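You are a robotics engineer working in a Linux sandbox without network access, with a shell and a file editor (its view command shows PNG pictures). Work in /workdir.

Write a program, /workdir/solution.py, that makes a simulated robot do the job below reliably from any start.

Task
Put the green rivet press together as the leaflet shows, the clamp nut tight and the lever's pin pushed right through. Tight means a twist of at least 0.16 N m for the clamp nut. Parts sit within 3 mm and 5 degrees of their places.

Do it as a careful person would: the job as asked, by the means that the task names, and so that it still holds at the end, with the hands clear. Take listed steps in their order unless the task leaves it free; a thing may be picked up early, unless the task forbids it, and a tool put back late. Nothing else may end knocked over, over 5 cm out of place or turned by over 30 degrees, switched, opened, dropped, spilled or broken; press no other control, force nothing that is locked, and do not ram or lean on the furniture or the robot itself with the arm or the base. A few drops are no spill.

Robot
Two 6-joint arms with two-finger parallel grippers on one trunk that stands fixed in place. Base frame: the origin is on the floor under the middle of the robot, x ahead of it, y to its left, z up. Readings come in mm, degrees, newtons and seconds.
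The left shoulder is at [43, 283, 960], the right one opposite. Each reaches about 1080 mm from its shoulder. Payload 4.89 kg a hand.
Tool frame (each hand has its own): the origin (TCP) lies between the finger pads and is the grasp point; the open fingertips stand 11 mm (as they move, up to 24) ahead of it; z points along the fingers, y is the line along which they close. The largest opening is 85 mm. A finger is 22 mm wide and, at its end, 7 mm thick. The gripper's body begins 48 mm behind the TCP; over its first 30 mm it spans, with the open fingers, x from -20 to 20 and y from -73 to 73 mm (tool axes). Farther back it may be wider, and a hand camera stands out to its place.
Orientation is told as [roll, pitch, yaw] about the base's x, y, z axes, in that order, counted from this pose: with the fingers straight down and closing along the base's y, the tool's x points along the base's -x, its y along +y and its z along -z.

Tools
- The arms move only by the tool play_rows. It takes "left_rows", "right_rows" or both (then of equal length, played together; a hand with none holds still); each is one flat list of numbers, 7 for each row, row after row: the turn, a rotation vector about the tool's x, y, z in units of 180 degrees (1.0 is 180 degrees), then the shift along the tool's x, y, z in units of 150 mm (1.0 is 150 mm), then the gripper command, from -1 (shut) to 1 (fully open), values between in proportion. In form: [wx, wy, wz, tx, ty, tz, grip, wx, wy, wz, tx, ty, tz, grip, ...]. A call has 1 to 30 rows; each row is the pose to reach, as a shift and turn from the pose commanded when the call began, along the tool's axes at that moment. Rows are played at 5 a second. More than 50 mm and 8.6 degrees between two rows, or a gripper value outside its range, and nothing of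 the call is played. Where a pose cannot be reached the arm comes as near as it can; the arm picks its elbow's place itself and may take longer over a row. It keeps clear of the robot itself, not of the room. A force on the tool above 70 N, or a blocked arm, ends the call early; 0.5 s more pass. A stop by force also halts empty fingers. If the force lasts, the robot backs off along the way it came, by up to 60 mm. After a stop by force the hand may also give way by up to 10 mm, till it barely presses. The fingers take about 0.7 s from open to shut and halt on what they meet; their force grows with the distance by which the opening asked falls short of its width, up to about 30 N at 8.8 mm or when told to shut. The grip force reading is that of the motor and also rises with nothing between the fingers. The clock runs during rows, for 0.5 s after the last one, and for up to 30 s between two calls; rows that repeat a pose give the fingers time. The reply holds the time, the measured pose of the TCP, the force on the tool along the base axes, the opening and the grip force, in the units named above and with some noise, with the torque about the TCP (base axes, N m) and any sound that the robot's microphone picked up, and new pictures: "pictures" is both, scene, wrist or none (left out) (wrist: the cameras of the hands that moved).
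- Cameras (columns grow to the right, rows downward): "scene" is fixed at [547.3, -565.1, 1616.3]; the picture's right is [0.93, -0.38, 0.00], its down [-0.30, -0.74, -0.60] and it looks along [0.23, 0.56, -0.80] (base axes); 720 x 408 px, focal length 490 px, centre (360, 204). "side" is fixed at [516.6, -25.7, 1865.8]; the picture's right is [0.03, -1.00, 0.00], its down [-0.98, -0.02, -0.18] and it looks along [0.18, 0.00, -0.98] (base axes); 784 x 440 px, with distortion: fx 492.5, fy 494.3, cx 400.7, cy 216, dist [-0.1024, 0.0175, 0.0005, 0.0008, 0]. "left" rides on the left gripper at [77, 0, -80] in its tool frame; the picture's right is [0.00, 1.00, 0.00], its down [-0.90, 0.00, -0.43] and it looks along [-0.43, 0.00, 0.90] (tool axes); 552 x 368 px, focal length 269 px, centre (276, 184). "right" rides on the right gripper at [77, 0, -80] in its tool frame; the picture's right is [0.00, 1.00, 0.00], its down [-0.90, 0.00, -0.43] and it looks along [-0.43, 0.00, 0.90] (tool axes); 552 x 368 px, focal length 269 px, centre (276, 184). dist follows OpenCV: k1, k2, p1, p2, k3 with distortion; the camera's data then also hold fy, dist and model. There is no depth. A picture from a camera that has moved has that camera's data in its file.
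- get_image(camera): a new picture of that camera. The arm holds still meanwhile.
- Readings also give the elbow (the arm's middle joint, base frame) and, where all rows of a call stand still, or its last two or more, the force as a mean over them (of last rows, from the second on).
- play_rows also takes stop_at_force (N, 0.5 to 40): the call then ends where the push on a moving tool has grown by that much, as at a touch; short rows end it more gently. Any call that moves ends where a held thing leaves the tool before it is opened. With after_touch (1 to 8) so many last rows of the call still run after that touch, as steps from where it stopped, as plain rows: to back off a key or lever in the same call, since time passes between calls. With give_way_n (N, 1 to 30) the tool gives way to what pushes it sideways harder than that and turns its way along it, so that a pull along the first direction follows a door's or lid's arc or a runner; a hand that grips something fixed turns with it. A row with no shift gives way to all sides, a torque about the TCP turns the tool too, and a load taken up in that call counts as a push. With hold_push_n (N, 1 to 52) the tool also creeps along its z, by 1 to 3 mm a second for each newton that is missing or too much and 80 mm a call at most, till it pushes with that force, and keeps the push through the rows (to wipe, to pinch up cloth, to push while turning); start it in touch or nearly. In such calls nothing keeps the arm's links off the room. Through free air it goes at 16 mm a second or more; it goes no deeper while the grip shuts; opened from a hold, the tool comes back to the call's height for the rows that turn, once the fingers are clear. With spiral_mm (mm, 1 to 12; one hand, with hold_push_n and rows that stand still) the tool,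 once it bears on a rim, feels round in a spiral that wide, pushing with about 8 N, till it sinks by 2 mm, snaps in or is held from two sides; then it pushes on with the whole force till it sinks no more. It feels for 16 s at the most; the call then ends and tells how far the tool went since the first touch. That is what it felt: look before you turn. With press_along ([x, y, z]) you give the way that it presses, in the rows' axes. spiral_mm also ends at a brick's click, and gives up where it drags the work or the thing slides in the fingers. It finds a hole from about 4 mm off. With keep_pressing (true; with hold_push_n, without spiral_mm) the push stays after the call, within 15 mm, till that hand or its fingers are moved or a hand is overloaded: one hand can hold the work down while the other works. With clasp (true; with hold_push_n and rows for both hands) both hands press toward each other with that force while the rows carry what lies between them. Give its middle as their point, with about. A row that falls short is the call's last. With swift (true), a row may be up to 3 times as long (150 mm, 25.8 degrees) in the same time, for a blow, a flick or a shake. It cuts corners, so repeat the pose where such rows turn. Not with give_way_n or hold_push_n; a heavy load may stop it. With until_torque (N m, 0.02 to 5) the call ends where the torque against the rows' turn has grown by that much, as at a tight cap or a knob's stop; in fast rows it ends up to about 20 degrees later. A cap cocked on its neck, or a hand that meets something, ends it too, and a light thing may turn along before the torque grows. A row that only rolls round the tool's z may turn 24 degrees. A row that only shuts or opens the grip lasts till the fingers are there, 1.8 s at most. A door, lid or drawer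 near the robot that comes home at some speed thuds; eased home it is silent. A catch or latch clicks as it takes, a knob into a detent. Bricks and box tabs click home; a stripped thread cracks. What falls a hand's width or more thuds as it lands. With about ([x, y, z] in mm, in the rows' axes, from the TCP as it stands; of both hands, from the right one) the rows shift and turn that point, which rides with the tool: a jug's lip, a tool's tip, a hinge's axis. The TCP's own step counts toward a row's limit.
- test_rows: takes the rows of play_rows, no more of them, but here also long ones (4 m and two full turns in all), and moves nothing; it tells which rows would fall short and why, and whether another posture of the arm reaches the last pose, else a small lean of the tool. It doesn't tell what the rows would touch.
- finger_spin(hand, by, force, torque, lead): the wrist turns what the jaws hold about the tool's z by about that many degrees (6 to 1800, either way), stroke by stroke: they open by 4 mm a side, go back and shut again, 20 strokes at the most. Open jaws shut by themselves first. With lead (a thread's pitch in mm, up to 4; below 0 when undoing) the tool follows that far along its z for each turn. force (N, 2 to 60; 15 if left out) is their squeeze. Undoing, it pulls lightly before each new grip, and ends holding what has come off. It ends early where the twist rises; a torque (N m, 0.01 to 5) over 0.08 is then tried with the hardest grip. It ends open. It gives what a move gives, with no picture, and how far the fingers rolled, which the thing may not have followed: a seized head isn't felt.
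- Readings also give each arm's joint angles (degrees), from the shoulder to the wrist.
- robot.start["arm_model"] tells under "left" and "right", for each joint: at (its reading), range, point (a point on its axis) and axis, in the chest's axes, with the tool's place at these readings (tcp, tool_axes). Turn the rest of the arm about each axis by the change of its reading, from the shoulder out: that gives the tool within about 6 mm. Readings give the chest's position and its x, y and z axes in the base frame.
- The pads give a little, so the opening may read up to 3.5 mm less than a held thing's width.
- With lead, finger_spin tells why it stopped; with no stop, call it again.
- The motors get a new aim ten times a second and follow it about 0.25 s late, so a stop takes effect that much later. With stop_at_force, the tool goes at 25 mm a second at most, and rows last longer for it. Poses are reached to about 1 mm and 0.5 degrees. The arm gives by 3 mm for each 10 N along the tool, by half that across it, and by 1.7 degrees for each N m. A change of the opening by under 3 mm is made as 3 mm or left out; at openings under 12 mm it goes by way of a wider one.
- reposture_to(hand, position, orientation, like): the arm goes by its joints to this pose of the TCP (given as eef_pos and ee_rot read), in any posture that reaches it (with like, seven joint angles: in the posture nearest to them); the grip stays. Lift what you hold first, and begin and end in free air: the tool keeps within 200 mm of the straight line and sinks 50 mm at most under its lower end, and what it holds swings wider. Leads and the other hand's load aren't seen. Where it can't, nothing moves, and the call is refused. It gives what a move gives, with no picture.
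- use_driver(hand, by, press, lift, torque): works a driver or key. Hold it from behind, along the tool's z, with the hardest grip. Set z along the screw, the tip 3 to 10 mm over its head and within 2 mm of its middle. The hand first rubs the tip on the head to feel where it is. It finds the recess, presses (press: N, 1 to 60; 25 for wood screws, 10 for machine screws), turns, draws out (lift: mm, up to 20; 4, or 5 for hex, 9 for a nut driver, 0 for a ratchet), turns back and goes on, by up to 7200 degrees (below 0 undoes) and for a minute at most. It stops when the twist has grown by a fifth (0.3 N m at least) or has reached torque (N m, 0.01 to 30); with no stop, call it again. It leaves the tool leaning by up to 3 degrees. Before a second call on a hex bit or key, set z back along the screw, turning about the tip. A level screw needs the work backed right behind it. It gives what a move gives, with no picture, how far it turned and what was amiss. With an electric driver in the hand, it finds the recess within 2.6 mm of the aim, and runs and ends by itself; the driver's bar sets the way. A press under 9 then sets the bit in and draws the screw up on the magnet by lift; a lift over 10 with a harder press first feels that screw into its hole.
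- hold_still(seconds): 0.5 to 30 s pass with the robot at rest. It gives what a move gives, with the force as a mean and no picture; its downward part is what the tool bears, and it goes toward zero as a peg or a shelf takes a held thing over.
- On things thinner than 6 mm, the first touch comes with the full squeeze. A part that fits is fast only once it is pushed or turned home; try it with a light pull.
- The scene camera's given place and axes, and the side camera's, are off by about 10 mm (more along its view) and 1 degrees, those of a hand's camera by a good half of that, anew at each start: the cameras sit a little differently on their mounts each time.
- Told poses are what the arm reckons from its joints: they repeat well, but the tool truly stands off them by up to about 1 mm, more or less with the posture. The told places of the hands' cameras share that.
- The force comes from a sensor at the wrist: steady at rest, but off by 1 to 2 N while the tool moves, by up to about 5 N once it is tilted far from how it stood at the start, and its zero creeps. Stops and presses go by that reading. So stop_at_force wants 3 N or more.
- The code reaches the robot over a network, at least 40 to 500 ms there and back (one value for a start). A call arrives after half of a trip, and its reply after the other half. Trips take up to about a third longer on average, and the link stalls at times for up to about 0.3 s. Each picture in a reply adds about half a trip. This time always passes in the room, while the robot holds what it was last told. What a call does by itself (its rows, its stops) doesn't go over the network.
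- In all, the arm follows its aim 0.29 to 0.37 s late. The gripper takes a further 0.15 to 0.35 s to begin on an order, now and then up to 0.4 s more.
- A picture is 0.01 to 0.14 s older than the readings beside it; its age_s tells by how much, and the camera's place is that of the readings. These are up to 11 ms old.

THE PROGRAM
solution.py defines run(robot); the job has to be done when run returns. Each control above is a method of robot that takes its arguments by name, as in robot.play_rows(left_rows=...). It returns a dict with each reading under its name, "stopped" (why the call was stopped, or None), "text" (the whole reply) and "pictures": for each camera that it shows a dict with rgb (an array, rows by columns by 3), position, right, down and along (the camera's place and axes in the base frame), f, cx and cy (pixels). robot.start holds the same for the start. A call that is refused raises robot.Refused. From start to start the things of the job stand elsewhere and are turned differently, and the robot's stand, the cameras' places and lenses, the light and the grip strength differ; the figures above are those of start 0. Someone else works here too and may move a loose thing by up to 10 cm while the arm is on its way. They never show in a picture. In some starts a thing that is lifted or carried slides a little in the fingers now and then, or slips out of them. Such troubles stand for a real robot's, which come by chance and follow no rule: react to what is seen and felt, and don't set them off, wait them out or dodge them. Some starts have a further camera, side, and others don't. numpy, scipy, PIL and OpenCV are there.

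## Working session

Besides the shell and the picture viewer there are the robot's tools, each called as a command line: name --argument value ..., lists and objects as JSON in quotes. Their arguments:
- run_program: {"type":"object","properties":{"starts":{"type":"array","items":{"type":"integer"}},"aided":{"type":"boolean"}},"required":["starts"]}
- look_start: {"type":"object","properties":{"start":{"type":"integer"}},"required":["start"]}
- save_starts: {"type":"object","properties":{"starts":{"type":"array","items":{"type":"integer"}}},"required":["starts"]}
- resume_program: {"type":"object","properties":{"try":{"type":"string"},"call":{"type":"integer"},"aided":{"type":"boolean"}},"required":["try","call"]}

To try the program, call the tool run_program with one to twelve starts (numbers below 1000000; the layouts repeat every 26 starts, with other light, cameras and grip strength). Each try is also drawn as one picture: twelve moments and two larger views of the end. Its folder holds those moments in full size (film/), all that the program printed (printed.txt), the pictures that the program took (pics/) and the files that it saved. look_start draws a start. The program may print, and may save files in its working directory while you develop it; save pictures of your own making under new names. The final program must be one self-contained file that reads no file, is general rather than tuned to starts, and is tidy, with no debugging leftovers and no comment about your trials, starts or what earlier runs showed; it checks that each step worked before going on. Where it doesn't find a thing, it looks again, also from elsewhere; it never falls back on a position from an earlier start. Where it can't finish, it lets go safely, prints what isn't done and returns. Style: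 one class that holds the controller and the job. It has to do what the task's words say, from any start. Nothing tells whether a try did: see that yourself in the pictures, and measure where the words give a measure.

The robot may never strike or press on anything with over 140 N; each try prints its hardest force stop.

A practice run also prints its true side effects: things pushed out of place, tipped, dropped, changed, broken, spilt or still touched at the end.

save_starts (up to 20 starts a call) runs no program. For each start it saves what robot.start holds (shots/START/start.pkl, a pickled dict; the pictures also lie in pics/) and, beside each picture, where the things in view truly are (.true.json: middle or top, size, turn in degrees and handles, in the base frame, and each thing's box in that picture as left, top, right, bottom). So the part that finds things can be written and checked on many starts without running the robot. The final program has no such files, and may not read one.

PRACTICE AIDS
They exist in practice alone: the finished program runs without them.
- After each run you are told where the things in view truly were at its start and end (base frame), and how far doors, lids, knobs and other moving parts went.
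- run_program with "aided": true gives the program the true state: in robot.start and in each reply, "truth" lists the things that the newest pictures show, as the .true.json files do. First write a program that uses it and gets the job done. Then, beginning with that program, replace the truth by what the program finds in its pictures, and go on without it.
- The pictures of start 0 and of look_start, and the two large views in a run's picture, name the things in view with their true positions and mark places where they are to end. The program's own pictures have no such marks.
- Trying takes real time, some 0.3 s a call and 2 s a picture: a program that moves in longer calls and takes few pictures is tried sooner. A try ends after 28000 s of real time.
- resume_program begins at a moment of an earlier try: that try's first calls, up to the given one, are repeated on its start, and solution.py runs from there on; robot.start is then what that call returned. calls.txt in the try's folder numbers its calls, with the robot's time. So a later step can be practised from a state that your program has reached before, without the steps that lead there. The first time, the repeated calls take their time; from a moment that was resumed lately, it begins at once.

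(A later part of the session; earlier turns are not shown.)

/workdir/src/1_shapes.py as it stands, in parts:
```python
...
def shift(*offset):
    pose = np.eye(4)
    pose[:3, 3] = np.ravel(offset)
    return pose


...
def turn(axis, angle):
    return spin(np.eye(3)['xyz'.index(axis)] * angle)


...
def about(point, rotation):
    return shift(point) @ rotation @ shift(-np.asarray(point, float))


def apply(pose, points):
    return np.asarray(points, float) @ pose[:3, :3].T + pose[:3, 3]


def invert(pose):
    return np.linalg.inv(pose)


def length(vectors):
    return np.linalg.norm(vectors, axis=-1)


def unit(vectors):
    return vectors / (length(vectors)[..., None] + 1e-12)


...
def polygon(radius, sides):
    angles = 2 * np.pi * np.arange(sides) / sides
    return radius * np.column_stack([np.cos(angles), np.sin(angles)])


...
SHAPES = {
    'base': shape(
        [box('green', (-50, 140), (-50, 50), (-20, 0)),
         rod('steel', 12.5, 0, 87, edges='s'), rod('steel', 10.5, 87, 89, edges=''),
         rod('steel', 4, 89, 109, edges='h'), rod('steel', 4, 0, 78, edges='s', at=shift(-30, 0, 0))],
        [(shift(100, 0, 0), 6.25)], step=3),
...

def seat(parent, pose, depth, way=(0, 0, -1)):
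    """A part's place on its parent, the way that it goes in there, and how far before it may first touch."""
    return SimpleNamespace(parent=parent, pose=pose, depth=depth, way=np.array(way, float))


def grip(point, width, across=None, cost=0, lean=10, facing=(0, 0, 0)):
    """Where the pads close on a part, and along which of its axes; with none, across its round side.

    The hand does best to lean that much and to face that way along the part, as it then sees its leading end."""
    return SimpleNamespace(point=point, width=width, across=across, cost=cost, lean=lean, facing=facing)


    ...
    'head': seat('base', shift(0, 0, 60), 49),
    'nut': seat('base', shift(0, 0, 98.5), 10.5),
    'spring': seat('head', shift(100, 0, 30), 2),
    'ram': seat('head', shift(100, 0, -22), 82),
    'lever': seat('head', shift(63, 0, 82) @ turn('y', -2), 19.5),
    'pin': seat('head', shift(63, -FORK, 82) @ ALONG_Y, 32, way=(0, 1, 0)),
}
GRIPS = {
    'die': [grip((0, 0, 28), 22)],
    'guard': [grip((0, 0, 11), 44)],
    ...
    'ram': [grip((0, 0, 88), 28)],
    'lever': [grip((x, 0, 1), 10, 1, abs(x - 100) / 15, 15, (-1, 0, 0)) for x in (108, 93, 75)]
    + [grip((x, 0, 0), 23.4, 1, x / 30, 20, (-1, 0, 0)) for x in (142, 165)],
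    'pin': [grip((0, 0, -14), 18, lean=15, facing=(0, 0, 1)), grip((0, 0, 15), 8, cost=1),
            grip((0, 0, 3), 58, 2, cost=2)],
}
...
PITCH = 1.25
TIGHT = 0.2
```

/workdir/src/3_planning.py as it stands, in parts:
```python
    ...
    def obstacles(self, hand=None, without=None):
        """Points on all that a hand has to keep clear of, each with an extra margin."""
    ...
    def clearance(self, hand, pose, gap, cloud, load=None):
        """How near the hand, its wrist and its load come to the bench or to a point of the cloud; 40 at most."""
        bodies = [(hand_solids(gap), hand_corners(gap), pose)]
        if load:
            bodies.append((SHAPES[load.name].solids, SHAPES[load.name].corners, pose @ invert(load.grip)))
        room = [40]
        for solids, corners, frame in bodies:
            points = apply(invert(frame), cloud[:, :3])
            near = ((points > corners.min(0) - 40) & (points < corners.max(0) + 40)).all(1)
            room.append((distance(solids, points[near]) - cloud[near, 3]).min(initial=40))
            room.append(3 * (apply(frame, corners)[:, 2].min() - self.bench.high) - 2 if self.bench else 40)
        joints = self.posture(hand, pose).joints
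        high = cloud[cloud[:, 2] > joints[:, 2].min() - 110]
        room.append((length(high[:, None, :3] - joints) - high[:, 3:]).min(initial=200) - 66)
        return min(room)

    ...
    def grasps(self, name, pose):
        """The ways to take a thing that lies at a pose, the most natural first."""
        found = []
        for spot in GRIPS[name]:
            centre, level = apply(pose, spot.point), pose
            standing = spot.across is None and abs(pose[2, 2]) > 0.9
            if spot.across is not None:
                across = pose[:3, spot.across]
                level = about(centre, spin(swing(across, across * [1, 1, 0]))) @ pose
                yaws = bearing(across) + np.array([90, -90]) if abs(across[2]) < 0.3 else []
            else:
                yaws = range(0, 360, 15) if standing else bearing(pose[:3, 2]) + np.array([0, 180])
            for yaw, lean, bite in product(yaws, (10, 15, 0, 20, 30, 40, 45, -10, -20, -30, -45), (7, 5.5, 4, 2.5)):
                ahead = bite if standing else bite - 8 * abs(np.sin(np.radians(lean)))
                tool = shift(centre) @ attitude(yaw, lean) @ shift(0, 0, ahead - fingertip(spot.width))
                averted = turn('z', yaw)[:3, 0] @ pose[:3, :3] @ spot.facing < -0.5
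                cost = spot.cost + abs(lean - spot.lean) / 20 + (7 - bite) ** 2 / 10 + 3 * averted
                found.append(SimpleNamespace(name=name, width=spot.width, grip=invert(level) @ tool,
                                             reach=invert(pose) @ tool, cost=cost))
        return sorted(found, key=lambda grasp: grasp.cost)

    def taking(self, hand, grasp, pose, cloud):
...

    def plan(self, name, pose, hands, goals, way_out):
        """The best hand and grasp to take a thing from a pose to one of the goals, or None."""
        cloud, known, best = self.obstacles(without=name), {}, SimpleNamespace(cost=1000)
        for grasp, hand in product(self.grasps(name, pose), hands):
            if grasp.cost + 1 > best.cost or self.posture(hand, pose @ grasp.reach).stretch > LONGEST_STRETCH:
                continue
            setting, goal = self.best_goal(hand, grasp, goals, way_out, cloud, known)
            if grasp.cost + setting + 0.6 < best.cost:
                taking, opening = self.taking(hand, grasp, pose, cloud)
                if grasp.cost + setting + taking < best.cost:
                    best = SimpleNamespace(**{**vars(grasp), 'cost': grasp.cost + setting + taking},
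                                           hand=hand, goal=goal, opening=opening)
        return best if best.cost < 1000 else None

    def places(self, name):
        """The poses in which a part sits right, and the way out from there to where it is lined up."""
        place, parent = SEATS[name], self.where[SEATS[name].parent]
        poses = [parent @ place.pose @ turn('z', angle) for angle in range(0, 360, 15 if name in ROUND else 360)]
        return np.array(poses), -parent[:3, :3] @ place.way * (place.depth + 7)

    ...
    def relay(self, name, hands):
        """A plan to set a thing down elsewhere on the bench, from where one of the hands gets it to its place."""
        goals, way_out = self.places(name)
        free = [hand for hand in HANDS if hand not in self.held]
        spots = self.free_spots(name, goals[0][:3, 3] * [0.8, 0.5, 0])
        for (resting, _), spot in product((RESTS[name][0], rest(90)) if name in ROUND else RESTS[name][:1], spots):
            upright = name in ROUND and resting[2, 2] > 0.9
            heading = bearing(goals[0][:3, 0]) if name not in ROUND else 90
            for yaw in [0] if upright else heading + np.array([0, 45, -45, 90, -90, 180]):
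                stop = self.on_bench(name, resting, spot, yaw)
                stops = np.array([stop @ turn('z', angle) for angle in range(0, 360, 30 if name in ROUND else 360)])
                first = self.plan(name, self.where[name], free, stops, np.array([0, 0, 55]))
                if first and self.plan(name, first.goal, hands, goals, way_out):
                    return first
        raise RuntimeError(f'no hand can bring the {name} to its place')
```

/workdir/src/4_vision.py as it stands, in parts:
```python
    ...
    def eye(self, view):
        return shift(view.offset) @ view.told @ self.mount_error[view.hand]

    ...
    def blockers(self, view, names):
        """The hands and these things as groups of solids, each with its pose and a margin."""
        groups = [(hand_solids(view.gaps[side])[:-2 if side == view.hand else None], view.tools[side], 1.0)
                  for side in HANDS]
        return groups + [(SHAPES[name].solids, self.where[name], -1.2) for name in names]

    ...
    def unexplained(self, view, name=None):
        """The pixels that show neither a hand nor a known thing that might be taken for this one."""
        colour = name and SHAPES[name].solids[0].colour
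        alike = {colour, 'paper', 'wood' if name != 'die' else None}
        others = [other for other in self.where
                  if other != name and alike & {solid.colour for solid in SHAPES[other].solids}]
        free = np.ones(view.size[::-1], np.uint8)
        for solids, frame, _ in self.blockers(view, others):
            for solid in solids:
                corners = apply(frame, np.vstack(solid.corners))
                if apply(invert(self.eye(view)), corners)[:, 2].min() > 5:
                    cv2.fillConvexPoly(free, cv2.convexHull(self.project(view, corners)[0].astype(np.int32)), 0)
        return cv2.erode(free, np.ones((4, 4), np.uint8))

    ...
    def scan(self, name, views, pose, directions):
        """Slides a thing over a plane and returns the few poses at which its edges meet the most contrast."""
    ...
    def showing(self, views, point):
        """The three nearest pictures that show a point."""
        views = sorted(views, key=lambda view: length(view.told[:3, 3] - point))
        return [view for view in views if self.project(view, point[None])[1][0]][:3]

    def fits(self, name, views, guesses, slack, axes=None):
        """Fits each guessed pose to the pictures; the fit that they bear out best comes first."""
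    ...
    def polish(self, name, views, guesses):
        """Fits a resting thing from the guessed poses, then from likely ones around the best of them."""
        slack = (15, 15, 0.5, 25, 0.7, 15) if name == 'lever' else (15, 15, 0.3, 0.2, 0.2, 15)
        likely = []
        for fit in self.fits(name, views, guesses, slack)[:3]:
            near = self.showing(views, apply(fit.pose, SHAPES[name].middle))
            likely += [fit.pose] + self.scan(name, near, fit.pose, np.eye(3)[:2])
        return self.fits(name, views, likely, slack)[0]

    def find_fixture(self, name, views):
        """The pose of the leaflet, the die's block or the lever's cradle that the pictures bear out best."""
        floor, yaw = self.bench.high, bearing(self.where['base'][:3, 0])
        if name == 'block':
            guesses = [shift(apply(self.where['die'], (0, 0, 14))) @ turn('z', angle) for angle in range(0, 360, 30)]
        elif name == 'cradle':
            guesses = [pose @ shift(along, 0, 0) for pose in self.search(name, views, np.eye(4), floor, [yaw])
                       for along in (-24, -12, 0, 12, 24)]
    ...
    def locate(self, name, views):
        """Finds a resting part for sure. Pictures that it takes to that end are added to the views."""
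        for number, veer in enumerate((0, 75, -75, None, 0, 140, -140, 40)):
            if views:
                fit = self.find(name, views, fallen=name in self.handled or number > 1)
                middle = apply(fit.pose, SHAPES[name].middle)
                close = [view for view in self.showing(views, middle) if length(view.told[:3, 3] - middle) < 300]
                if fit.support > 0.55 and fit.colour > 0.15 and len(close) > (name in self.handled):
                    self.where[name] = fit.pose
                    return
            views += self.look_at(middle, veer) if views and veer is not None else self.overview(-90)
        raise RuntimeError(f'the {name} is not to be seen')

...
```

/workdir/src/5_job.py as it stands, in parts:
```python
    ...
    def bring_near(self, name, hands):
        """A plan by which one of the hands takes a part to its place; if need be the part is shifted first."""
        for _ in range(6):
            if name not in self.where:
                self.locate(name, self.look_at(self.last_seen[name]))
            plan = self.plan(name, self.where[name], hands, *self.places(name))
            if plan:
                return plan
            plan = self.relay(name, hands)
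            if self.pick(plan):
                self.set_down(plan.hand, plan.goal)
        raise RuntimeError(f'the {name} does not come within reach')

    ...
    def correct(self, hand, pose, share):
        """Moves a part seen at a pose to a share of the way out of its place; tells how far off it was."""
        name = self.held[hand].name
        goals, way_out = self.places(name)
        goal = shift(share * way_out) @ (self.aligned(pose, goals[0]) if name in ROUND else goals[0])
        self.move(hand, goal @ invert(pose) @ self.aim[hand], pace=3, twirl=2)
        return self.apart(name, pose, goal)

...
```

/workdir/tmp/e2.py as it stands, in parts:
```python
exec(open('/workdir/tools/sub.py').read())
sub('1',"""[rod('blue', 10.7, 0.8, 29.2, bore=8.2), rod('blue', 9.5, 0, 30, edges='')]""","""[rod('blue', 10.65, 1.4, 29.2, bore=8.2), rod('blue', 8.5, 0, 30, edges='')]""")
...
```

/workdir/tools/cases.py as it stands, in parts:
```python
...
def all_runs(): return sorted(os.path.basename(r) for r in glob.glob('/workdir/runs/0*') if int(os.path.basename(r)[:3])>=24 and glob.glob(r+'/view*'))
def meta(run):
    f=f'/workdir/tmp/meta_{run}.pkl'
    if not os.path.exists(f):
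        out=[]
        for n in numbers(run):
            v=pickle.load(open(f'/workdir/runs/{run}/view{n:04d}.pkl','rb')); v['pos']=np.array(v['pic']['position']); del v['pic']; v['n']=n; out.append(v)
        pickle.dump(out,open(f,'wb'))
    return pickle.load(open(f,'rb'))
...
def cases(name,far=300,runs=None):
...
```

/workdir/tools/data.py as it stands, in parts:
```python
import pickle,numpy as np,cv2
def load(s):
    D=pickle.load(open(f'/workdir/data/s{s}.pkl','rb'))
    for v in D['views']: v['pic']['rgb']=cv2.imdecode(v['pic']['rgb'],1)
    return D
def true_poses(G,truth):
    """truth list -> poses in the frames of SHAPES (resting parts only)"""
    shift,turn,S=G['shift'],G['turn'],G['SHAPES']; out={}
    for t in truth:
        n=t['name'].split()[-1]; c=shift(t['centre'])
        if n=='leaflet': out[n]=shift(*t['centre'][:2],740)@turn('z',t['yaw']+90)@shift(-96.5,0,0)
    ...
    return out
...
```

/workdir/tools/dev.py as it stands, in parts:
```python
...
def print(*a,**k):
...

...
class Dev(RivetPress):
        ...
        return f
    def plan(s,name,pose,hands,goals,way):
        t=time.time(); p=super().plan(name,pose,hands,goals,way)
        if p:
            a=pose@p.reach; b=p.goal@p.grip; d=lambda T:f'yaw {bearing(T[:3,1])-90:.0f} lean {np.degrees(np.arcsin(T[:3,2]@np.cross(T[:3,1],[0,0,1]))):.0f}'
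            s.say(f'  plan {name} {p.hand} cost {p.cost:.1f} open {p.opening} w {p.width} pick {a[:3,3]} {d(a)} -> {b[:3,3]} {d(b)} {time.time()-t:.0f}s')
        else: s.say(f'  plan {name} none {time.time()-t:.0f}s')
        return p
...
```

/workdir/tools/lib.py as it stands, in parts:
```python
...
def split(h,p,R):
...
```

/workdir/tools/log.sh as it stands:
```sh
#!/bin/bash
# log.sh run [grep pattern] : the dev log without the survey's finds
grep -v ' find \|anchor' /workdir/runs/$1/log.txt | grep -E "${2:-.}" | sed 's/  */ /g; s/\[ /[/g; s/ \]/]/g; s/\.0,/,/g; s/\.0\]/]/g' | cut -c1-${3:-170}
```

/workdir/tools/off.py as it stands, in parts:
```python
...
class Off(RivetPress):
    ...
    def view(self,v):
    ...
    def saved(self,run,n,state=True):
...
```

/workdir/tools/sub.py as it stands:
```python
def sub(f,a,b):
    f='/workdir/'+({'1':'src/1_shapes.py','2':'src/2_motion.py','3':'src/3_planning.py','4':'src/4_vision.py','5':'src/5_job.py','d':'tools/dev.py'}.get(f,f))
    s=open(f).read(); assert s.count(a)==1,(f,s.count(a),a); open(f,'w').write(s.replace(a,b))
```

```bash
cd /workdir; cat tools/off.py; cat tmp/t28.py; cat tools/cases.py | head -60; ls runs | tail -30; tools/log.sh 025_start6 'lever' | head -30
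```

```text
"""offline harness"""
import sys,time,pickle,glob; sys.path.insert(0,'/workdir/tools')
from data import *
from mont import mont
exec(''.join(open(f).read() for f in sorted(glob.glob('/workdir/src/[1-5]_*.py'))))
np.set_printoptions(precision=1, suppress=True, linewidth=200)
class Off(RivetPress):
    def __init__(self):
        self.bench_colour={}; self.where={}; self.mount_error={h:np.eye(4) for h in HANDS}; self.robot=self; self.held={}; self.done=[]; self.handled=set(); self.last_seen={}
        a=np.radians(25.5); M=shift(77.6,0,-80.1); M[:3,:3]=[[0,-np.cos(a),-np.sin(a)],[1,0,0],[0,-np.sin(a),np.cos(a)]]
        self.mount={h:M for h in HANDS}; self.shoulder={'left':np.array([60,420,960.]),'right':np.array([60,-420,960.])}
        self.aim={h:shift(self.shoulder[h]+[460,0,100])@attitude(0) for h in HANDS}; self.cur={'gap':85}; self.opening=dict.fromkeys(HANDS,85)
    def get_image(self,camera): return {'pictures':{camera:self.cur['pic']}}
    def tool(self,h): return self.cur['tools'][h] if 'tools' in self.cur else shift(0,0,3000)
    def gap(self,h): return self.cur['gaps'][h] if 'gaps' in self.cur else self.cur['gap']
    def view(self,v):
        self.cur=v; w=self.look(v['h']); w.rgb=v['pic']['rgb']; w.truth=v.get('truth'); w.tag=v.get('tag'); return w
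    def saved(self,run,n,state=True):
        f=f'/workdir/runs/{run}/view{n:04d}.pkl'; v=pickle.load(open(f,'rb')); v['h']=v['hand']; v['pic']['rgb']=cv2.imdecode(v['pic']['rgb'],1)
        if state:
            for k in 'where mount mount_error bench bench_colour done'.split(): setattr(self,k,v[k])
            self.held={h:SimpleNamespace(**l) for h,l in v['held'].items()}; self.aim=dict(v['tools'])
        return self.view(v)
G=globals()
def numbers(run): return sorted(int(f[-8:-4]) for f in glob.glob(f'/workdir/runs/{run}/view*.pkl'))
def draw(b,view,things,sc=2,crop=None,flip=True):
    im=cv2.resize(view.rgb[...,::-1],None,fx=sc,fy=sc,interpolation=cv2.INTER_CUBIC); im=(255*(im/255.)**.8).astype(np.uint8); allp=[]
    for n,T in things.items():
        P=apply(T,outline_of(SHAPES[n],apply(invert(T),b.eye(view)[:3,3]))[0]); uv=b.project(view,P)[0]; allp.append(uv)
        for q in (uv[b.in_sight(view,n,T,P)]+.5)*sc-.5: cv2.circle(im,tuple(np.round(q*8).astype(int)),7,(255,0,255),-1,cv2.LINE_AA,3)
    if crop:
        c=(np.vstack(allp).mean(0)*sc).astype(int); im=cv2.getRectSubPix(im,(crop,crop),tuple(map(float,c)))
    return np.ascontiguousarray(im[::-1,::-1] if flip else im)
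"""how the hypotheses score on in-hand views: kept / shifted / free"""
exec(open('/workdir/tools/cases.py').read())
TIP={'die':(0,0,0),'spring':(0,0,0),'nut':(0,0,0),'ram':(0,0,0),'guard':(0,0,0),'collar':(0,0,0),'pin':(0,0,32),'lever':(0,0,0),'head':(0,0,0)}
def errs(name,c,p):
    d=(apply(p,TIP[name])-apply(c.pose,TIP[name]))@c.pose[:3,:3]; tilt=length(swing(p[:3,2],c.pose[:3,2]))
    return d,tilt
for name in sys.argv[1:]:
    cs=[c for c in cases(name) if c.kind=='own']; seen={}
    for c in cs:
        key=(c.run,np.round(invert(open_case(c).v.tools[c.hand])@c.plan,1).tobytes(),c.kept); seen[key]=seen.get(key,0)+1
        if seen[key]>3: continue
        b,v=c.b,c.v; load=b.held[c.hand]; tool=v.tools[c.hand]; pose=c.plan; views=[v]; t0=time.time()
        kept=b.refine(name,pose,views,(1,.5,.7,.15,.15+.8*(name=='lever'),.15),tool)
        sh=b.fits(name,views,b.scan(name,views,pose,tool[:3,[0,2]].T),(3,.5,3,.15,.15+.8*(name=='lever'),.15),tool)[0]
        pads,guesses=apply(tool,(0,0,fingertip(load.width)-6)),[]
        for angle in (0,-3,3,-7,7,-14,14,-24,24):
            tilted=about(pads,spin(tool[:3,1]*angle))@pose; guesses+=[tilted]+b.scan(name,views,tilted,tool[:3,[0,2]].T)[:1]
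        fr=b.fits(name,views,guesses,(3,.5,3,.15,3,.15),tool)[0]
        print(name,c.run[-2:],c.n,'K' if c.kept and length((c.plan-c.pose)[:3,3])<4 else 'MOVED',' | '.join('%.2f %s %.1f'%(f.support,*errs(name,c,f.pose)) for f in(kept,sh,fr)))
"""cases(name): saved close views with the part's (nearly) true pose"""
exec(open('/workdir/tools/off.py').read())
import os
def all_runs(): return sorted(os.path.basename(r) for r in glob.glob('/workdir/runs/0*') if int(os.path.basename(r)[:3])>=24 and glob.glob(r+'/view*'))
def meta(run):
    f=f'/workdir/tmp/meta_{run}.pkl'
    if not os.path.exists(f):
        out=[]
        for n in numbers(run):
            v=pickle.load(open(f'/workdir/runs/{run}/view{n:04d}.pkl','rb')); v['pos']=np.array(v['pic']['position']); del v['pic']; v['n']=n; out.append(v)
        pickle.dump(out,open(f,'wb'))
    return pickle.load(open(f,'rb'))
MID={'die':(0,0,17),'spring':(0,0,15),'nut':(0,0,8),'ram':(0,0,47),'guard':(0,0,9),'collar':(0,0,30),'pin':(0,0,3),'lever':(103,0,0),'head':(39,0,46.25)}
def true_tilt(name,P): return np.degrees(np.arccos(np.clip(P[2,2],-1,1)))
def cases(name,far=300,runs=None):
    out=[]
    for run in runs or all_runs():
        last=None
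        for v in meta(run):
            t=(v['truth'] or {}).get(name)
            if t is None or v['bench'] is None or 'leaflet' not in v['where'] or not np.any(v['mount_error']['left']!=np.eye(4)): continue
            c=np.array(t['centre']); held=[(h,l) for h,l in v['held'].items() if l['name']==name]
            if held:
                h,l=held[0]; key=(l['reach'].tobytes(),l['origin'].tobytes())
                if key!=last: planned=l['trusted']
                last=key; T=v['tools'][h]; P=T@invert(planned); kept=abs(true_tilt(name,P)-t['tilt'])<1.3
                if not kept:
                    a=min(np.arange(-40,40,.25),key=lambda a:abs(true_tilt(name,spin(T[:3,1]*a)@P)-t['tilt'])+abs(a)*.01+ (0 if name in ROUND else 0)+.1*length(apply(about(apply(T,(0,0,18)),spin(T[:3,1]*a))@P,MID[name])-c))
                    P=spin(T[:3,1]*a)@P
                kind='own' if h==v['hand'] else 'side'; plan=T@invert(planned)
            else:
                if name not in v['where']: continue
                P=v['where'][name]; kind='rest'; kept=True; plan=P; h=None
                if length(apply(P,MID[name])-c)>4 or abs(true_tilt(name,P)-t['tilt'])>2: continue
                if name in ROUND and t['tilt']==0: P=np.eye(4)
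                if name in ROUND and t['tilt'] not in(0,90): continue
            P=shift(c-apply(P,MID[name]))@P
            if length(v['pos']-c)<far: out.append(SimpleNamespace(run=run,n=v['n'],kind=kind,kept=kept,pose=P,plan=plan,hand=h,dist=length(v['pos']-c)))
    return out
def open_case(c):
    c.b=Off(); c.v=c.b.saved(c.run,c.n); return c
020_start2
020_start3
020_start4
020_start7
020_start8
020_start9
021_start12
021_start13
021_start14
021_start15
021_start16
021_start17
021_start18
021_start19
022_start0
023_start0
024_start0
025_start1
025_start2
025_start3
025_start4
025_start5
025_start6
025_start7
025_start8
026_start5
027_start8
028_start8
029_start8
030_start0
[528 1302s] STEP hang_lever cpu 206
[528 1302s] plan lever right cost 2.0 open 28 w 10 pick [731.5 -313.2 771.5] yaw -104 lean 15 -> [793.3 -125.9 924.9] yaw -269 lean 15 0s
[566 1381s] plan lever right cost 2.0 open 28 w 10 pick [731.5 -313.2 771.5] yaw -104 lean 15 -> [793.3 -125.9 924.9] yaw -269 lean 15 0s
[574 1400s] polish lever col 0.36 sup 0.44 err [-0.7 -2. 0.2] true [730, -323, 751] yaw 76 tilt 45
[574 1400s] plan lever right cost 2.0 open 28 w 10 pick [731.7 -314.6 771.6] yaw -105 lean 15 -> [793.3 -126. 924.9] yaw -269 lean 15 0s
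[577 1403s] polish lever col 0.59 sup 0.47 err [-5.4 -16. 0.3] true [730, -323, 751] yaw 76 tilt 45
[577 1403s] plan lever right cost 2.0 open 28 w 10 pick [727.2 -328.7 771.8] yaw -105 lean 15 -> [793.3 -126. 924.9] yaw -269 lean 15 0s
[580 1406s] polish lever col 0.30 sup 0.52 err [-3.9 -11.3 0.4] true [730, -323, 751] yaw 76 tilt 45
[583 1410s] polish lever col 0.29 sup 0.43 err [-0.5 -2. 0.5] true [730, -323, 751] yaw 76 tilt 45
[583 1410s] plan lever none 0s
[583 1410s] plan lever none 0s
[583 1410s] plan lever none 0s
[583 1410s] plan lever none 0s
[583 1410s] plan lever none 0s
[583 1410s] plan lever none 0s
[583 1410s] plan lever none 0s
[583 1410s] plan lever none 0s
[583 1410s] plan lever none 0s
[583 1410s] plan lever none 0s
[583 1410s] plan lever none 0s
[583 1410s] plan lever none 0s
[583 1410s] plan lever none 0s
[583 1410s] plan lever none 0s
[583 1410s] plan lever none 0s
[583 1410s] plan lever none 0s
[583 1410s] plan lever none 0s
[583 1410s] plan lever none 0s
[583 1410s] plan lever none 0s
[583 1410s] plan lever none 0s
[583 1410s] plan lever none 0s
```

```bash
cd /workdir; cat tools/show.py tools/crop.py; cat tmp/t2.py; cat tmp/t5.py; ls tmp | head -80; ls shots
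```

```text
"""show.py run scale n n n : saved views with the then-believed outlines"""
exec(open('/workdir/tools/off.py').read())
run,sc=sys.argv[1],float(sys.argv[2]); ims=[]
for n in sys.argv[3:]:
    b=Off(); k=min(numbers(run),key=lambda m:abs(m-int(n.rstrip('p')))); v=b.saved(run,k); im=draw(b,v,{} if n[-1]=='p' else b.where,sc)
    cv2.putText(im,f'{k} {v.hand}',(5,20),0,.6,(0,255,255),2); ims.append(im)
mont(ims,'/workdir/tmp/m.png',min(len(ims),max(1,int(1700/552/sc))))
"""crop.py name scale size cols run:n[o] ... : enlarged crops around the TRUE centre; suffix o draws the outline of where[name]"""
exec(open('/workdir/tools/off.py').read())
name,sc,size,cols=sys.argv[1],float(sys.argv[2]),int(sys.argv[3]),int(sys.argv[4]); ims=[]
for a in sys.argv[5:]:
    run,n=a.split(':'); run=run if '_' in run else '025_start'+run
    b=Off(); k=min(numbers(run),key=lambda m:abs(m-int(n.rstrip('o')))); v=b.saved(run,k)
    c=(b.project(v,np.array([v.truth[name]['centre']]))[0][0]+.5)*sc
    im=cv2.getRectSubPix(draw(b,v,{name:b.where[name]} if n[-1]=='o' else {},sc,flip=False),(size,size),tuple(map(float,c)))[::-1,::-1].copy(); cv2.putText(im,f'{run[-2:]}:{k}',(5,20),0,.6,(0,255,255),2); ims.append(im)
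mont(ims,'/workdir/tmp/m.png',cols)
exec(open('/workdir/tools/off.py').read())
CAL=pickle.load(open('data/cal.pkl','rb'))
for s in map(int,sys.argv[1:]) if sys.argv[1:] else range(20):
    D=load(s); b=Off(); b.where['base'],b.mount_error,b.bench=CAL[s]
    A=[b.view(v) for v in D['views']]; cal=[v for v in A if v.tag=='cal']; V=A[:4]+cal[2::5]
    P={**fixtures(G,D['col']),**true_poses(G,[t for v in D['views'][::-1] for t in v['truth']])}; t0=time.time(); line=f'{s:2d}'
    b.where['leaflet']=P['leaflet']
    for n in 'head lever collar guard spring nut die ram pin block cradle'.split():
        V+=[v for v in A if v.tag==n]
        f=b.find(n,V) if n in SEATS else b.find_fixture(n,V)
        b.where[n]=f.pose; m=SHAPES[n].middle; e=length((apply(f.pose,m)-apply(P[n],m)))
        ax=2 if n=='pin' else 0; a=0 if n in ROUND and n!='pin' else wrap(bearing(f.pose[:3,ax])-bearing(P[n][:3,ax]))
        if n in('cradle',): a=(a+90)%180-90
        line+=f" {n[:3]} {f.colour*100:.0f}/{f.support*100:.0f}"+(f" **{e:.0f},{a:.0f}" if e>2.5 or abs(a)>3 else '')
    print(line,f'{time.time()-t0:.0f}s',flush=True)
# planner on the true layouts
exec(open('/workdir/tools/off.py').read())
CAL=pickle.load(open('data/cal.pkl','rb'))
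for s in map(int,sys.argv[1:]):
    D=load(s); b=Off(); _,b.mount_error,b.bench=CAL[s]
    b.where={**fixtures(G,D['col']),**true_poses(G,[t for v in D['views'][::-1] for t in v['truth']])}
    print('start',s,D['col'][:2])
    for n in 'die guard collar head nut spring ram pin lever'.split():
        t=time.time(); hands={'pin':['left'],'lever':['right']}.get(n,HANDS)
        d=lambda T:f'{T[:3,3].round()} yaw {wrap(bearing(T[:3,1])-90):.0f} lean {np.degrees(np.arcsin(T[:3,2]@np.cross(T[:3,1],[0,0,1]))):.0f}'
        p=b.plan(n,b.where[n],hands,*b.places(n))
        if not p:
            try: p=b.relay(n,hands)
            except RuntimeError as e: print('  ',n,'FAIL',b.where[n][:3,3]); b.where[n]=b.places(n)[0][0]; continue
            print(f'   relay {n} {p.hand} {p.cost:.1f} {p.opening} {d(b.where[n]@p.reach)} -> {d(p.goal@p.grip)}'); b.where[n]=p.goal
            p=b.plan(n,b.where[n],hands,*b.places(n))
        print(f'   {n} {p.hand} {p.cost:.1f} {p.opening} {d(b.where[n]@p.reach)} -> {d(p.goal@p.grip)} {time.time()-t:.0f}s',flush=True)
        b.where[n]=p.goal
a.txt
a0.png
a1.png
a2.png
b.txt
base.pkl
cal0.pkl
col.pkl
colstats.py
e1.py
e2.py
fb.py
fb2.py
fb3.py
fb4.py
fg.py
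held_index.pkl
m.png
m1.png
m2.png
meta_024_start0.pkl
meta_025_start1.pkl
meta_025_start2.pkl
meta_025_start3.pkl
meta_025_start4.pkl
meta_025_start5.pkl
meta_025_start6.pkl
meta_025_start7.pkl
meta_025_start8.pkl
o1
o1.txt
o2
o2.txt
t1.py
t10.py
t2.py
t20.py
t21.py
t22.py
t23.py
t24.py
t25.py
t26.py
t27.py
t28.py
t29.py
t2a.txt
t2b.txt
t3.py
t30.py
t4.py
t5.py
t6.py
t7.py
t8.py
t9.py
0
1
10
11
12
13
14
15
16
17
18
19
2
3
4
5
6
7
8
9
```

```bash
cd /workdir; export OMP_NUM_THREADS=1 OPENBLAS_NUM_THREADS=1; python tools/show.py 025_start6 1.5 574p 580; python - <<'E'
import json,glob
for s in range(20):
    out={}
    for f in glob.glob(f'/workdir/shots/{s}/pics/*.true.json'):
        d=json.load(open(f))
        for t in (d if isinstance(d,list) else d.get('things',d.get('truth',[]))):
            if 'lever' in t['name'].split()[-1] or 'cradle' in t['name']: out[t['name']]=t
    print(s,[(k,v.get('centre'),v.get('yaw'),v.get('tilt')) for k,v in out.items()])
E
```

```text
0 [('press lever', [705.0, -210.0, 758.0], -90.0, 3)]
1 [('press lever', [755.0, -260.0, 758.0], -90.0, 3)]
2 [('press lever', [776.0, -88.0, 751.0], -177.0, 1)]
3 [('press lever', [771.0, -125.0, 751.0], -79.0, 1)]
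4 [('press lever', [816.0, -200.0, 753.0], -112.0, 0)]
5 [('press lever', [620.0, -255.0, 751.0], 100.0, 1)]
6 [('press lever', [730.0, -323.0, 751.0], 76.0, 45)]
7 [('press lever', [725.0, -63.0, 751.0], -31.0, 1)]
8 [('press lever', [651.0, 22.0, 751.0], 61.0, 1)]
9 [('press lever', [753.0, -267.0, 751.0], 100.0, 1)]
10 [('press lever', [725.0, -187.0, 751.0], -100.0, 9)]
11 [('press lever', [706.0, -104.0, 751.0], -33.0, 1)]
12 [('press lever', [702.0, -4.0, 751.0], 155.0, 1)]
13 [('press lever', [736.0, -166.0, 751.0], 158.0, 1)]
14 [('press lever', [705.0, -310.0, 758.0], -90.0, 3)]
15 [('press lever', [705.0, -210.0, 758.0], -90.0, 3)]
16 [('press lever', [657.0, -288.0, 751.0], 110.0, 1)]
17 [('press lever', [705.0, -260.0, 758.0], -90.0, 3)]
18 [('press lever', [635.0, -249.0, 751.0], -108.0, 1)]
19 [('press lever', [755.0, -160.0, 758.0], -90.0, 3)]
```

View /workdir/tmp/m.png

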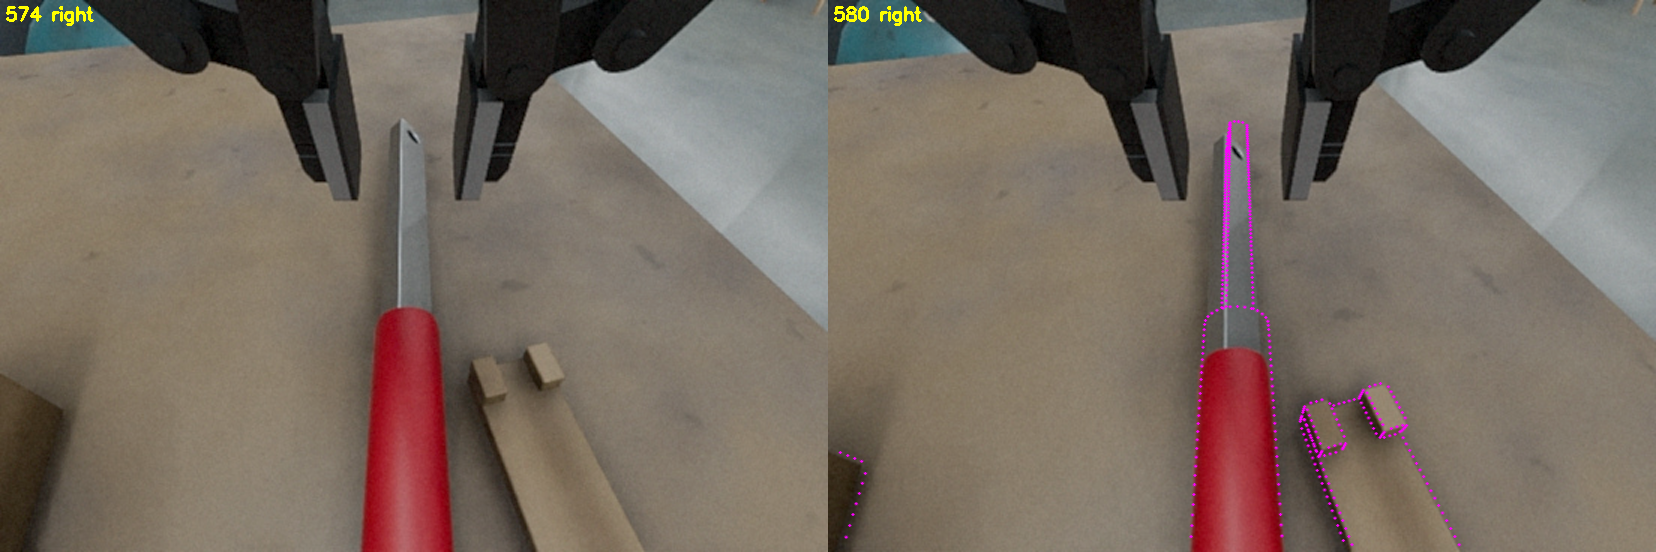

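```bash
cd /workdir; export OMP_NUM_THREADS=1 OPENBLAS_NUM_THREADS=1; python - <<'E'
exec(open('/workdir/tools/sub.py').read())
# ---- shapes / constants
sub('1','''def seat(parent, pose, depth, way=(0, 0, -1)):
    """A part's place on its parent, the way that it goes in there, and how far before it may first touch."""
    return SimpleNamespace(parent=parent, pose=pose, depth=depth, way=np.array(way, float))


def grip(point, width, across=None, cost=0, lean=10, facing=(0, 0, 0)):
    """Where the pads close on a part, and along which of its axes; with none, across its round side.

    The hand does best to lean that much and to face that way along the part, as it then sees its leading end."""
    return SimpleNamespace(point=point, width=width, across=across, cost=cost, lean=lean, facing=facing)
''','''def seat(parent, pose, depth, way=(0, 0, -1), search=polygon(1.8, 6)):
    """A part's place on its parent, the way that it goes in there, and how far before it may first touch.

    The search lists the sideways offsets at which to try again if it meets a rim."""
    way = unit(np.array(way, float))
    across = np.array([0, 1, 0] if way[0] else [1, 0, 0])
    return SimpleNamespace(parent=parent, pose=pose, depth=depth, way=way,
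                           search=np.array(search) @ [across, np.cross(way, across)])


def grip(point, width, across=None, cost=0, lean=10, leeway=60, facing=(0, 0, 0)):
    """Where the pads close on a part, and along which of its axes; with none, across its round side.

    To fit the part, the hand has to lean about that much and face that way along it, so as to see its leading end.
    A grip without leeway serves only to shift the part about."""
    return SimpleNamespace(point=point, width=width, across=across, cost=cost, lean=lean, leeway=leeway, facing=facing)
''')
sub('1',"""    'nut': seat('base', shift(0, 0, 98.5), 10.5),""","""    'nut': seat('base', shift(0, 0, 98.5), 10.5, search=np.vstack([polygon(1.3, 6), polygon(2.4, 10)])),""")
sub('1',"""    'lever': seat('head', shift(63, 0, 82) @ turn('y', -2), 19.5),""",
"""    'lever': seat('head', shift(63, 0, 82) @ turn('y', -4), 21.5, way=(-4, 0, -1),
                  search=[(1.1, 0), (-1.1, 0), (2.2, 0), (-2.2, 0)]),""")
sub('1',"""32, way=(0, 1, 0)),""","""32, way=(0, 1, 0), search=polygon(1.6, 6)),""")
sub('1',"grip((0, 0, 28), 22)","grip((0, 0, 26), 22)")
sub('1',"""    'lever': [grip((x, 0, 1), 10, 1, abs(x - 100) / 15, 15, (-1, 0, 0)) for x in (108, 93, 75)]
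    + [grip((x, 0, 0), 23.4, 1, x / 30, 20, (-1, 0, 0)) for x in (142, 165)],
    'pin': [grip((0, 0, -14), 18, lean=15, facing=(0, 0, 1)), grip((0, 0, 15), 8, cost=1),
            grip((0, 0, 3), 58, 2, cost=2)],""",
"""    'lever': [grip((108, 0, 1), 10, 1, lean=20, leeway=11, facing=(-1, 0, 0))]
    + [grip((x, 0, 1), 10, 1, cost=abs(x - 90) / 30, leeway=0) for x in (93, 75, 55)]
    + [grip((x, 0, 0), 23.4, 1, cost=x / 30, leeway=0) for x in (142, 165)],
    'pin': [grip((0, 0, -14), 18, lean=15, facing=(0, 0, 1)), grip((0, 0, 15), 8, cost=1, leeway=0),
            grip((0, 0, 3), 58, 2, cost=2, leeway=0)],""")
sub('1',"TIGHT = 0.2\n","TIGHT = 0.23\n")
# ---- planning
sub('3',"""            near = ((points > corners.min(0) - 40) & (points < corners.max(0) + 40)).all(1)
""","""            near = np.maximum(corners.min(0) - points, points - corners.max(0)).max(1) < 40 + cloud[:, 3]
""")
sub('3',"""                cost = spot.cost + abs(lean - spot.lean) / 20 + (7 - bite) ** 2 / 10 + 3 * averted
                found.append(SimpleNamespace(name=name, width=spot.width, grip=invert(level) @ tool,
                                             reach=invert(pose) @ tool, cost=cost))""",
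"""                found.append(SimpleNamespace(
                    name=name, width=spot.width, grip=invert(level) @ tool, reach=invert(pose) @ tool,
                    cost=spot.cost + abs(lean - spot.lean) / 20 + (7 - bite) ** 2 / 10,
                    fitting=abs(lean - spot.lean) < spot.leeway and not averted))""")
sub('3','''    def plan(self, name, pose, hands, goals, way_out):
        """The best hand and grasp to take a thing from a pose to one of the goals, or None."""
        cloud, known, best = self.obstacles(without=name), {}, SimpleNamespace(cost=1000)
        for grasp, hand in product(self.grasps(name, pose), hands):
''','''    def plan(self, name, pose, hands, stops=None):
        """The best hand and grasp to take a part from a pose to its place or else to one of the stops, or None."""
        goals, way_out = self.places(name) if stops is None else (stops, np.array([0, 0, 55]))
        grasps = [grasp for grasp in self.grasps(name, pose) if grasp.fitting or stops is not None]
        cloud, known, best = self.obstacles(without=name), {}, SimpleNamespace(cost=1000)
        for grasp, hand in product(grasps, hands):
''')
sub('3',"""        goals, way_out = self.places(name)
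        free = [hand""","""        goals = self.places(name)[0]
        free = [hand""")
sub('3',"""free, stops, np.array([0, 0, 55]))
                if first and self.plan(name, first.goal, hands, goals, way_out):""","""free, stops)
                if first and self.plan(name, first.goal, hands):""")
sub('5',"plan = self.plan(name, self.where[name], hands, *self.places(name))","plan = self.plan(name, self.where[name], hands)")
sub('d',"""    def plan(s,name,pose,hands,goals,way):
        t=time.time(); p=super().plan(name,pose,hands,goals,way)""","""    def plan(s,name,pose,hands,stops=None):
        t=time.time(); p=super().plan(name,pose,hands,stops)
        if sys._getframe(1).f_code.co_name!='bring_near': return p""")
# ---- vision
sub('4','''        """The pixels that show neither a hand nor a known thing that might be taken for this one."""
        colour = name and SHAPES[name].solids[0].colour
        alike = {colour, 'paper', 'wood' if name != 'die' else None}
        others = [other for other in self.where
                  if other != name and alike & {solid.colour for solid in SHAPES[other].solids}]
        free = np.ones(view.size[::-1], np.uint8)
        for solids, frame, _ in self.blockers(view, others):
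''','''        """The pixels that show neither a hand nor a piece of a known thing that might be taken for this one."""
        alike = {name and SHAPES[name].solids[0].colour, 'paper', name != 'die' and 'wood'}
        pieces = [([solid for solid in SHAPES[other].solids if solid.colour in alike], pose, 0)
                  for other, pose in self.where.items() if other != name]
        free = np.ones(view.size[::-1], np.uint8)
        for solids, frame, _ in self.blockers(view, []) + pieces:
''')
sub('4',"if fit.support > 0.55 and fit.colour > 0.15","if fit.support > 0.55 - 0.02 * number and fit.colour > 0.15")
sub('4','''            likely += [fit.pose] + self.scan(name, near, fit.pose, np.eye(3)[:2])
        return self.fits(name, views, likely, slack)[0]
''','''            likely += [fit.pose] + self.scan(name, near, fit.pose, np.eye(3)[:2])
        if name == 'lever':
            rolled = [likely[0] @ turn('x', roll) for roll in np.arange(22.5, 180, 22.5)]
            near = self.showing(views, apply(likely[0], SHAPES[name].middle))
            likely += [self.scan(name, near, pose, np.eye(3)[:2])[0] for pose in rolled]
        fit = self.fits(name, views, likely, slack)[0]
        if name == 'lever' and fit.pose[2, 2] < 0:
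            fit.pose = fit.pose @ turn('x', 180)
        return fit
''')
E
cat > tmp/t31.py <<'E'
# lever polish on pick views
exec(open('/workdir/tools/cases.py').read())
for run in all_runs():
    k=0
    for v in meta(run):
        t=(v['truth'] or {}).get('lever')
        if t is None or 'lever' not in v['where'] or any(l['name']=='lever' for l in v['held'].values()) or 'lever' in v['done']: continue
        if length(v['pos']-t['centre'])>230: continue
        k+=1
        if k>7: break
        b=Off(); w=b.saved(run,v['n']); t0=time.time(); f=b.polish('lever',[w],[b.where['lever']])
        print(run,v['n'],f"d {length(v['pos']-t['centre']):.0f} sup {f.support:.2f} col {f.colour:.2f} err",apply(f.pose,SHAPES['lever'].middle)-t['centre'],f"roll {np.degrees(np.arctan2(f.pose[2,1],f.pose[2,2])):.0f} true tilt {t['tilt']} {time.time()-t0:.1f}s")
E
python tmp/t31.py
```

```text
024_start0 508 d 179 sup 0.00 col 0.00 err [ 2.3 -9.4 -5.2] roll -0 true tilt 3 0.2s
024_start0 512 d 157 sup 0.00 col 0.00 err [ 2.3 -9.4 -5.2] roll -0 true tilt 3 0.2s
024_start0 520 d 169 sup 0.00 col 0.00 err [ 2.3 -9.4 -5.2] roll -0 true tilt 3 0.2s
024_start0 554 d 194 sup 0.66 col 0.76 err [ 0.7  4.  -5.1] roll 3 true tilt 3 0.8s
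024_start0 557 d 174 sup 0.57 col 0.72 err [ 0.5  5.5 -4.7] roll 3 true tilt 3 0.7s
024_start0 680 d 160 sup 0.70 col 0.42 err [-0.7 -0.8 -0.9] roll -10 true tilt 10 0.7s
024_start0 683 d 131 sup 0.78 col 0.42 err [-0.4 -0.7 -0.9] roll -8 true tilt 10 0.7s
025_start1 90 d 206 sup 0.00 col 0.00 err [-0.2 -0.3  1.2] roll -3 true tilt 3 0.2s
025_start1 93 d 177 sup 0.00 col 0.00 err [-0.2 -0.3  1.2] roll -3 true tilt 3 0.2s
025_start1 99 d 197 sup 0.00 col 0.00 err [-0.2 -0.3  1.2] roll -3 true tilt 3 0.2s
025_start1 102 d 225 sup 0.00 col 0.00 err [-0.2 -0.3  1.2] roll -3 true tilt 3 0.2s
025_start1 104 d 225 sup 0.00 col 0.00 err [-0.2 -0.3  1.2] roll -3 true tilt 3 0.2s
025_start1 106 d 226 sup 0.00 col 0.00 err [-0.2 -0.3  1.2] roll -3 true tilt 3 0.2s
025_start1 109 d 226 sup 0.00 col 0.00 err [-0.2 -0.3  1.2] roll -3 true tilt 3 0.2s
025_start2 83 d 208 sup 0.70 col 0.31 err [1.2 1.6 0.6] roll 0 true tilt 1 0.3s
025_start2 86 d 178 sup 0.75 col 0.31 err [1.6 1.6 0.6] roll 1 true tilt 1 0.3s
025_start2 92 d 198 sup 0.70 col 0.31 err [1.4 1.8 0.6] roll 1 true tilt 1 0.3s
025_start2 95 d 143 sup 0.76 col 0.40 err [0.5 0.3 0.5] roll -0 true tilt 1 0.7s
025_start2 97 d 143 sup 0.78 col 0.40 err [0.5 0.3 0.5] roll -0 true tilt 1 0.7s
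025_start2 100 d 143 sup 0.75 col 0.40 err [0.5 0.3 0.5] roll -0 true tilt 1 0.7s
025_start2 103 d 143 sup 0.77 col 0.39 err [0.8 0.2 0.5] roll -0 true tilt 1 0.7s
025_start3 86 d 197 sup 0.72 col 0.26 err [-0.7  0.8  0.8] roll 0 true tilt 1 0.3s
025_start3 89 d 165 sup 0.73 col 0.26 err [-1.   1.4  0.7] roll 1 true tilt 1 0.3s
025_start3 95 d 187 sup 0.69 col 0.26 err [-0.4  0.7  0.8] roll 0 true tilt 1 0.3s
025_start3 357 d 200 sup 0.57 col 0.25 err [ 0.4 -0.2  0.7] roll 5 true tilt 1 0.3s
025_start3 360 d 178 sup 0.57 col 0.21 err [ 0.2 -0.1  0.8] roll 3 true tilt 1 0.3s
025_start3 366 d 194 sup 0.61 col 0.25 err [ 0.5 -0.   0.7] roll 5 true tilt 1 0.3s
025_start3 453 d 110 sup 0.70 col 0.71 err [-0.6  0.6  0.8] roll -4 true tilt 1 0.3s
025_start4 97 d 192 sup 0.71 col 0.18 err [ 0.6  3.4 -2.1] roll 1 true tilt 0 0.2s
025_start4 100 d 159 sup 0.41 col 0.16 err [-3.  -8.7 -1.9] roll 7 true tilt 0 0.2s
025_start4 106 d 181 sup 0.66 col 0.18 err [ 0.4  3.6 -2.1] roll 1 true tilt 0 0.2s
025_start4 110 d 160 sup 0.73 col 0.25 err [ 0.1 -0.2 -1.7] roll -1 true tilt 0 0.3s
025_start4 112 d 161 sup 0.75 col 0.25 err [ 0.5 -0.2 -1.8] roll -1 true tilt 0 0.3s
025_start4 119 d 168 sup 0.74 col 0.24 err [ 0.  -0.1 -1.8] roll -1 true tilt 0 0.3s
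025_start4 140 d 209 sup 0.60 col 0.12 err [ 0.8 -0.7 -1.9] roll -0 true tilt 0 0.6s
025_start5 94 d 229 sup 0.00 col 0.00 err [-0.1  0.5 -0.2] roll 0 true tilt 1 0.2s
025_start5 103 d 216 sup 0.00 col 0.00 err [-0.1  0.5 -0.2] roll 0 true tilt 1 0.2s
025_start5 105 d 219 sup 0.00 col 0.00 err [-0.1  0.5 -0.2] roll 0 true tilt 1 0.2s
025_start5 107 d 219 sup 0.00 col 0.00 err [-0.1  0.5 -0.2] roll 0 true tilt 1 0.2s
025_start5 112 d 219 sup 0.00 col 0.00 err [-0.1  0.5 -0.2] roll 0 true tilt 1 0.2s
025_start5 127 d 194 sup 0.00 col 0.00 err [-0.1  0.5 -0.2] roll 0 true tilt 1 0.2s
025_start5 129 d 176 sup 0.00 col 0.00 err [-0.1  0.5 -0.2] roll 0 true tilt 1 0.2s
025_start6 89 d 223 sup 0.00 col 0.00 err [-1.1 -0.3  0.1] roll 2 true tilt 45 0.2s
025_start6 92 d 197 sup 0.00 col 0.00 err [-1.1 -0.3  0.1] roll 2 true tilt 45 0.2s
025_start6 98 d 215 sup 0.00 col 0.00 err [-1.1 -0.3  0.1] roll 2 true tilt 45 0.2s
025_start6 150 d 176 sup 0.00 col 0.00 err [-1.1 -0.3  0.1] roll 2 true tilt 45 0.2s
025_start6 169 d 228 sup 0.00 col 0.00 err [-1.1 -0.3  0.1] roll 2 true tilt 45 0.2s
025_start6 172 d 209 sup 0.00 col 0.00 err [-1.1 -0.3  0.1] roll 2 true tilt 45 0.2s
025_start6 182 d 228 sup 0.00 col 0.00 err [-1.1 -0.3  0.1] roll 2 true tilt 45 0.2s
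025_start7 84 d 218 sup 0.62 col 0.60 err [-0.7 -0.3 -0.7] roll -2 true tilt 1 0.3s
025_start7 87 d 190 sup 0.60 col 0.59 err [-0.3  0.8 -0.6] roll 0 true tilt 1 0.3s
025_start7 93 d 209 sup 0.59 col 0.58 err [-0.5  0.4 -0.6] roll 0 true tilt 1 0.3s
025_start7 96 d 139 sup 0.69 col 0.80 err [-0.6 -0.5 -0.6] roll 0 true tilt 1 0.6s
025_start7 98 d 139 sup 0.71 col 0.80 err [-1.  -0.4 -0.4] roll 1 true tilt 1 0.6s
025_start7 100 d 139 sup 0.68 col 0.80 err [-1.  -0.5 -0.7] roll 0 true tilt 1 0.6s
025_start7 103 d 139 sup 0.68 col 0.80 err [-1.  -0.5 -0.8] roll 1 true tilt 1 0.6s
025_start8 92 d 228 sup 0.00 col 0.00 err [-1.2  0.8  0.2] roll 1 true tilt 1 0.2s
025_start8 102 d 151 sup 0.63 col 0.54 err [-0.7 -0.6  0.1] roll 1 true tilt 1 0.2s
025_start8 104 d 151 sup 0.63 col 0.54 err [-0.7 -1.   0.1] roll -1 true tilt 1 0.2s
025_start8 107 d 151 sup 0.65 col 0.55 err [-0.8 -0.9  0.1] roll -0 true tilt 1 0.2s
025_start8 122 d 151 sup 0.63 col 0.54 err [-0.8 -0.9  0.1] roll 1 true tilt 1 0.2s
025_start8 124 d 106 sup 0.50 col 0.52 err [-0.1 -1.3  0.1] roll -2 true tilt 1 0.2s
025_start8 126 d 105 sup 0.49 col 0.51 err [-1.8 -0.8  0.1] roll 2 true tilt 1 0.2s
```

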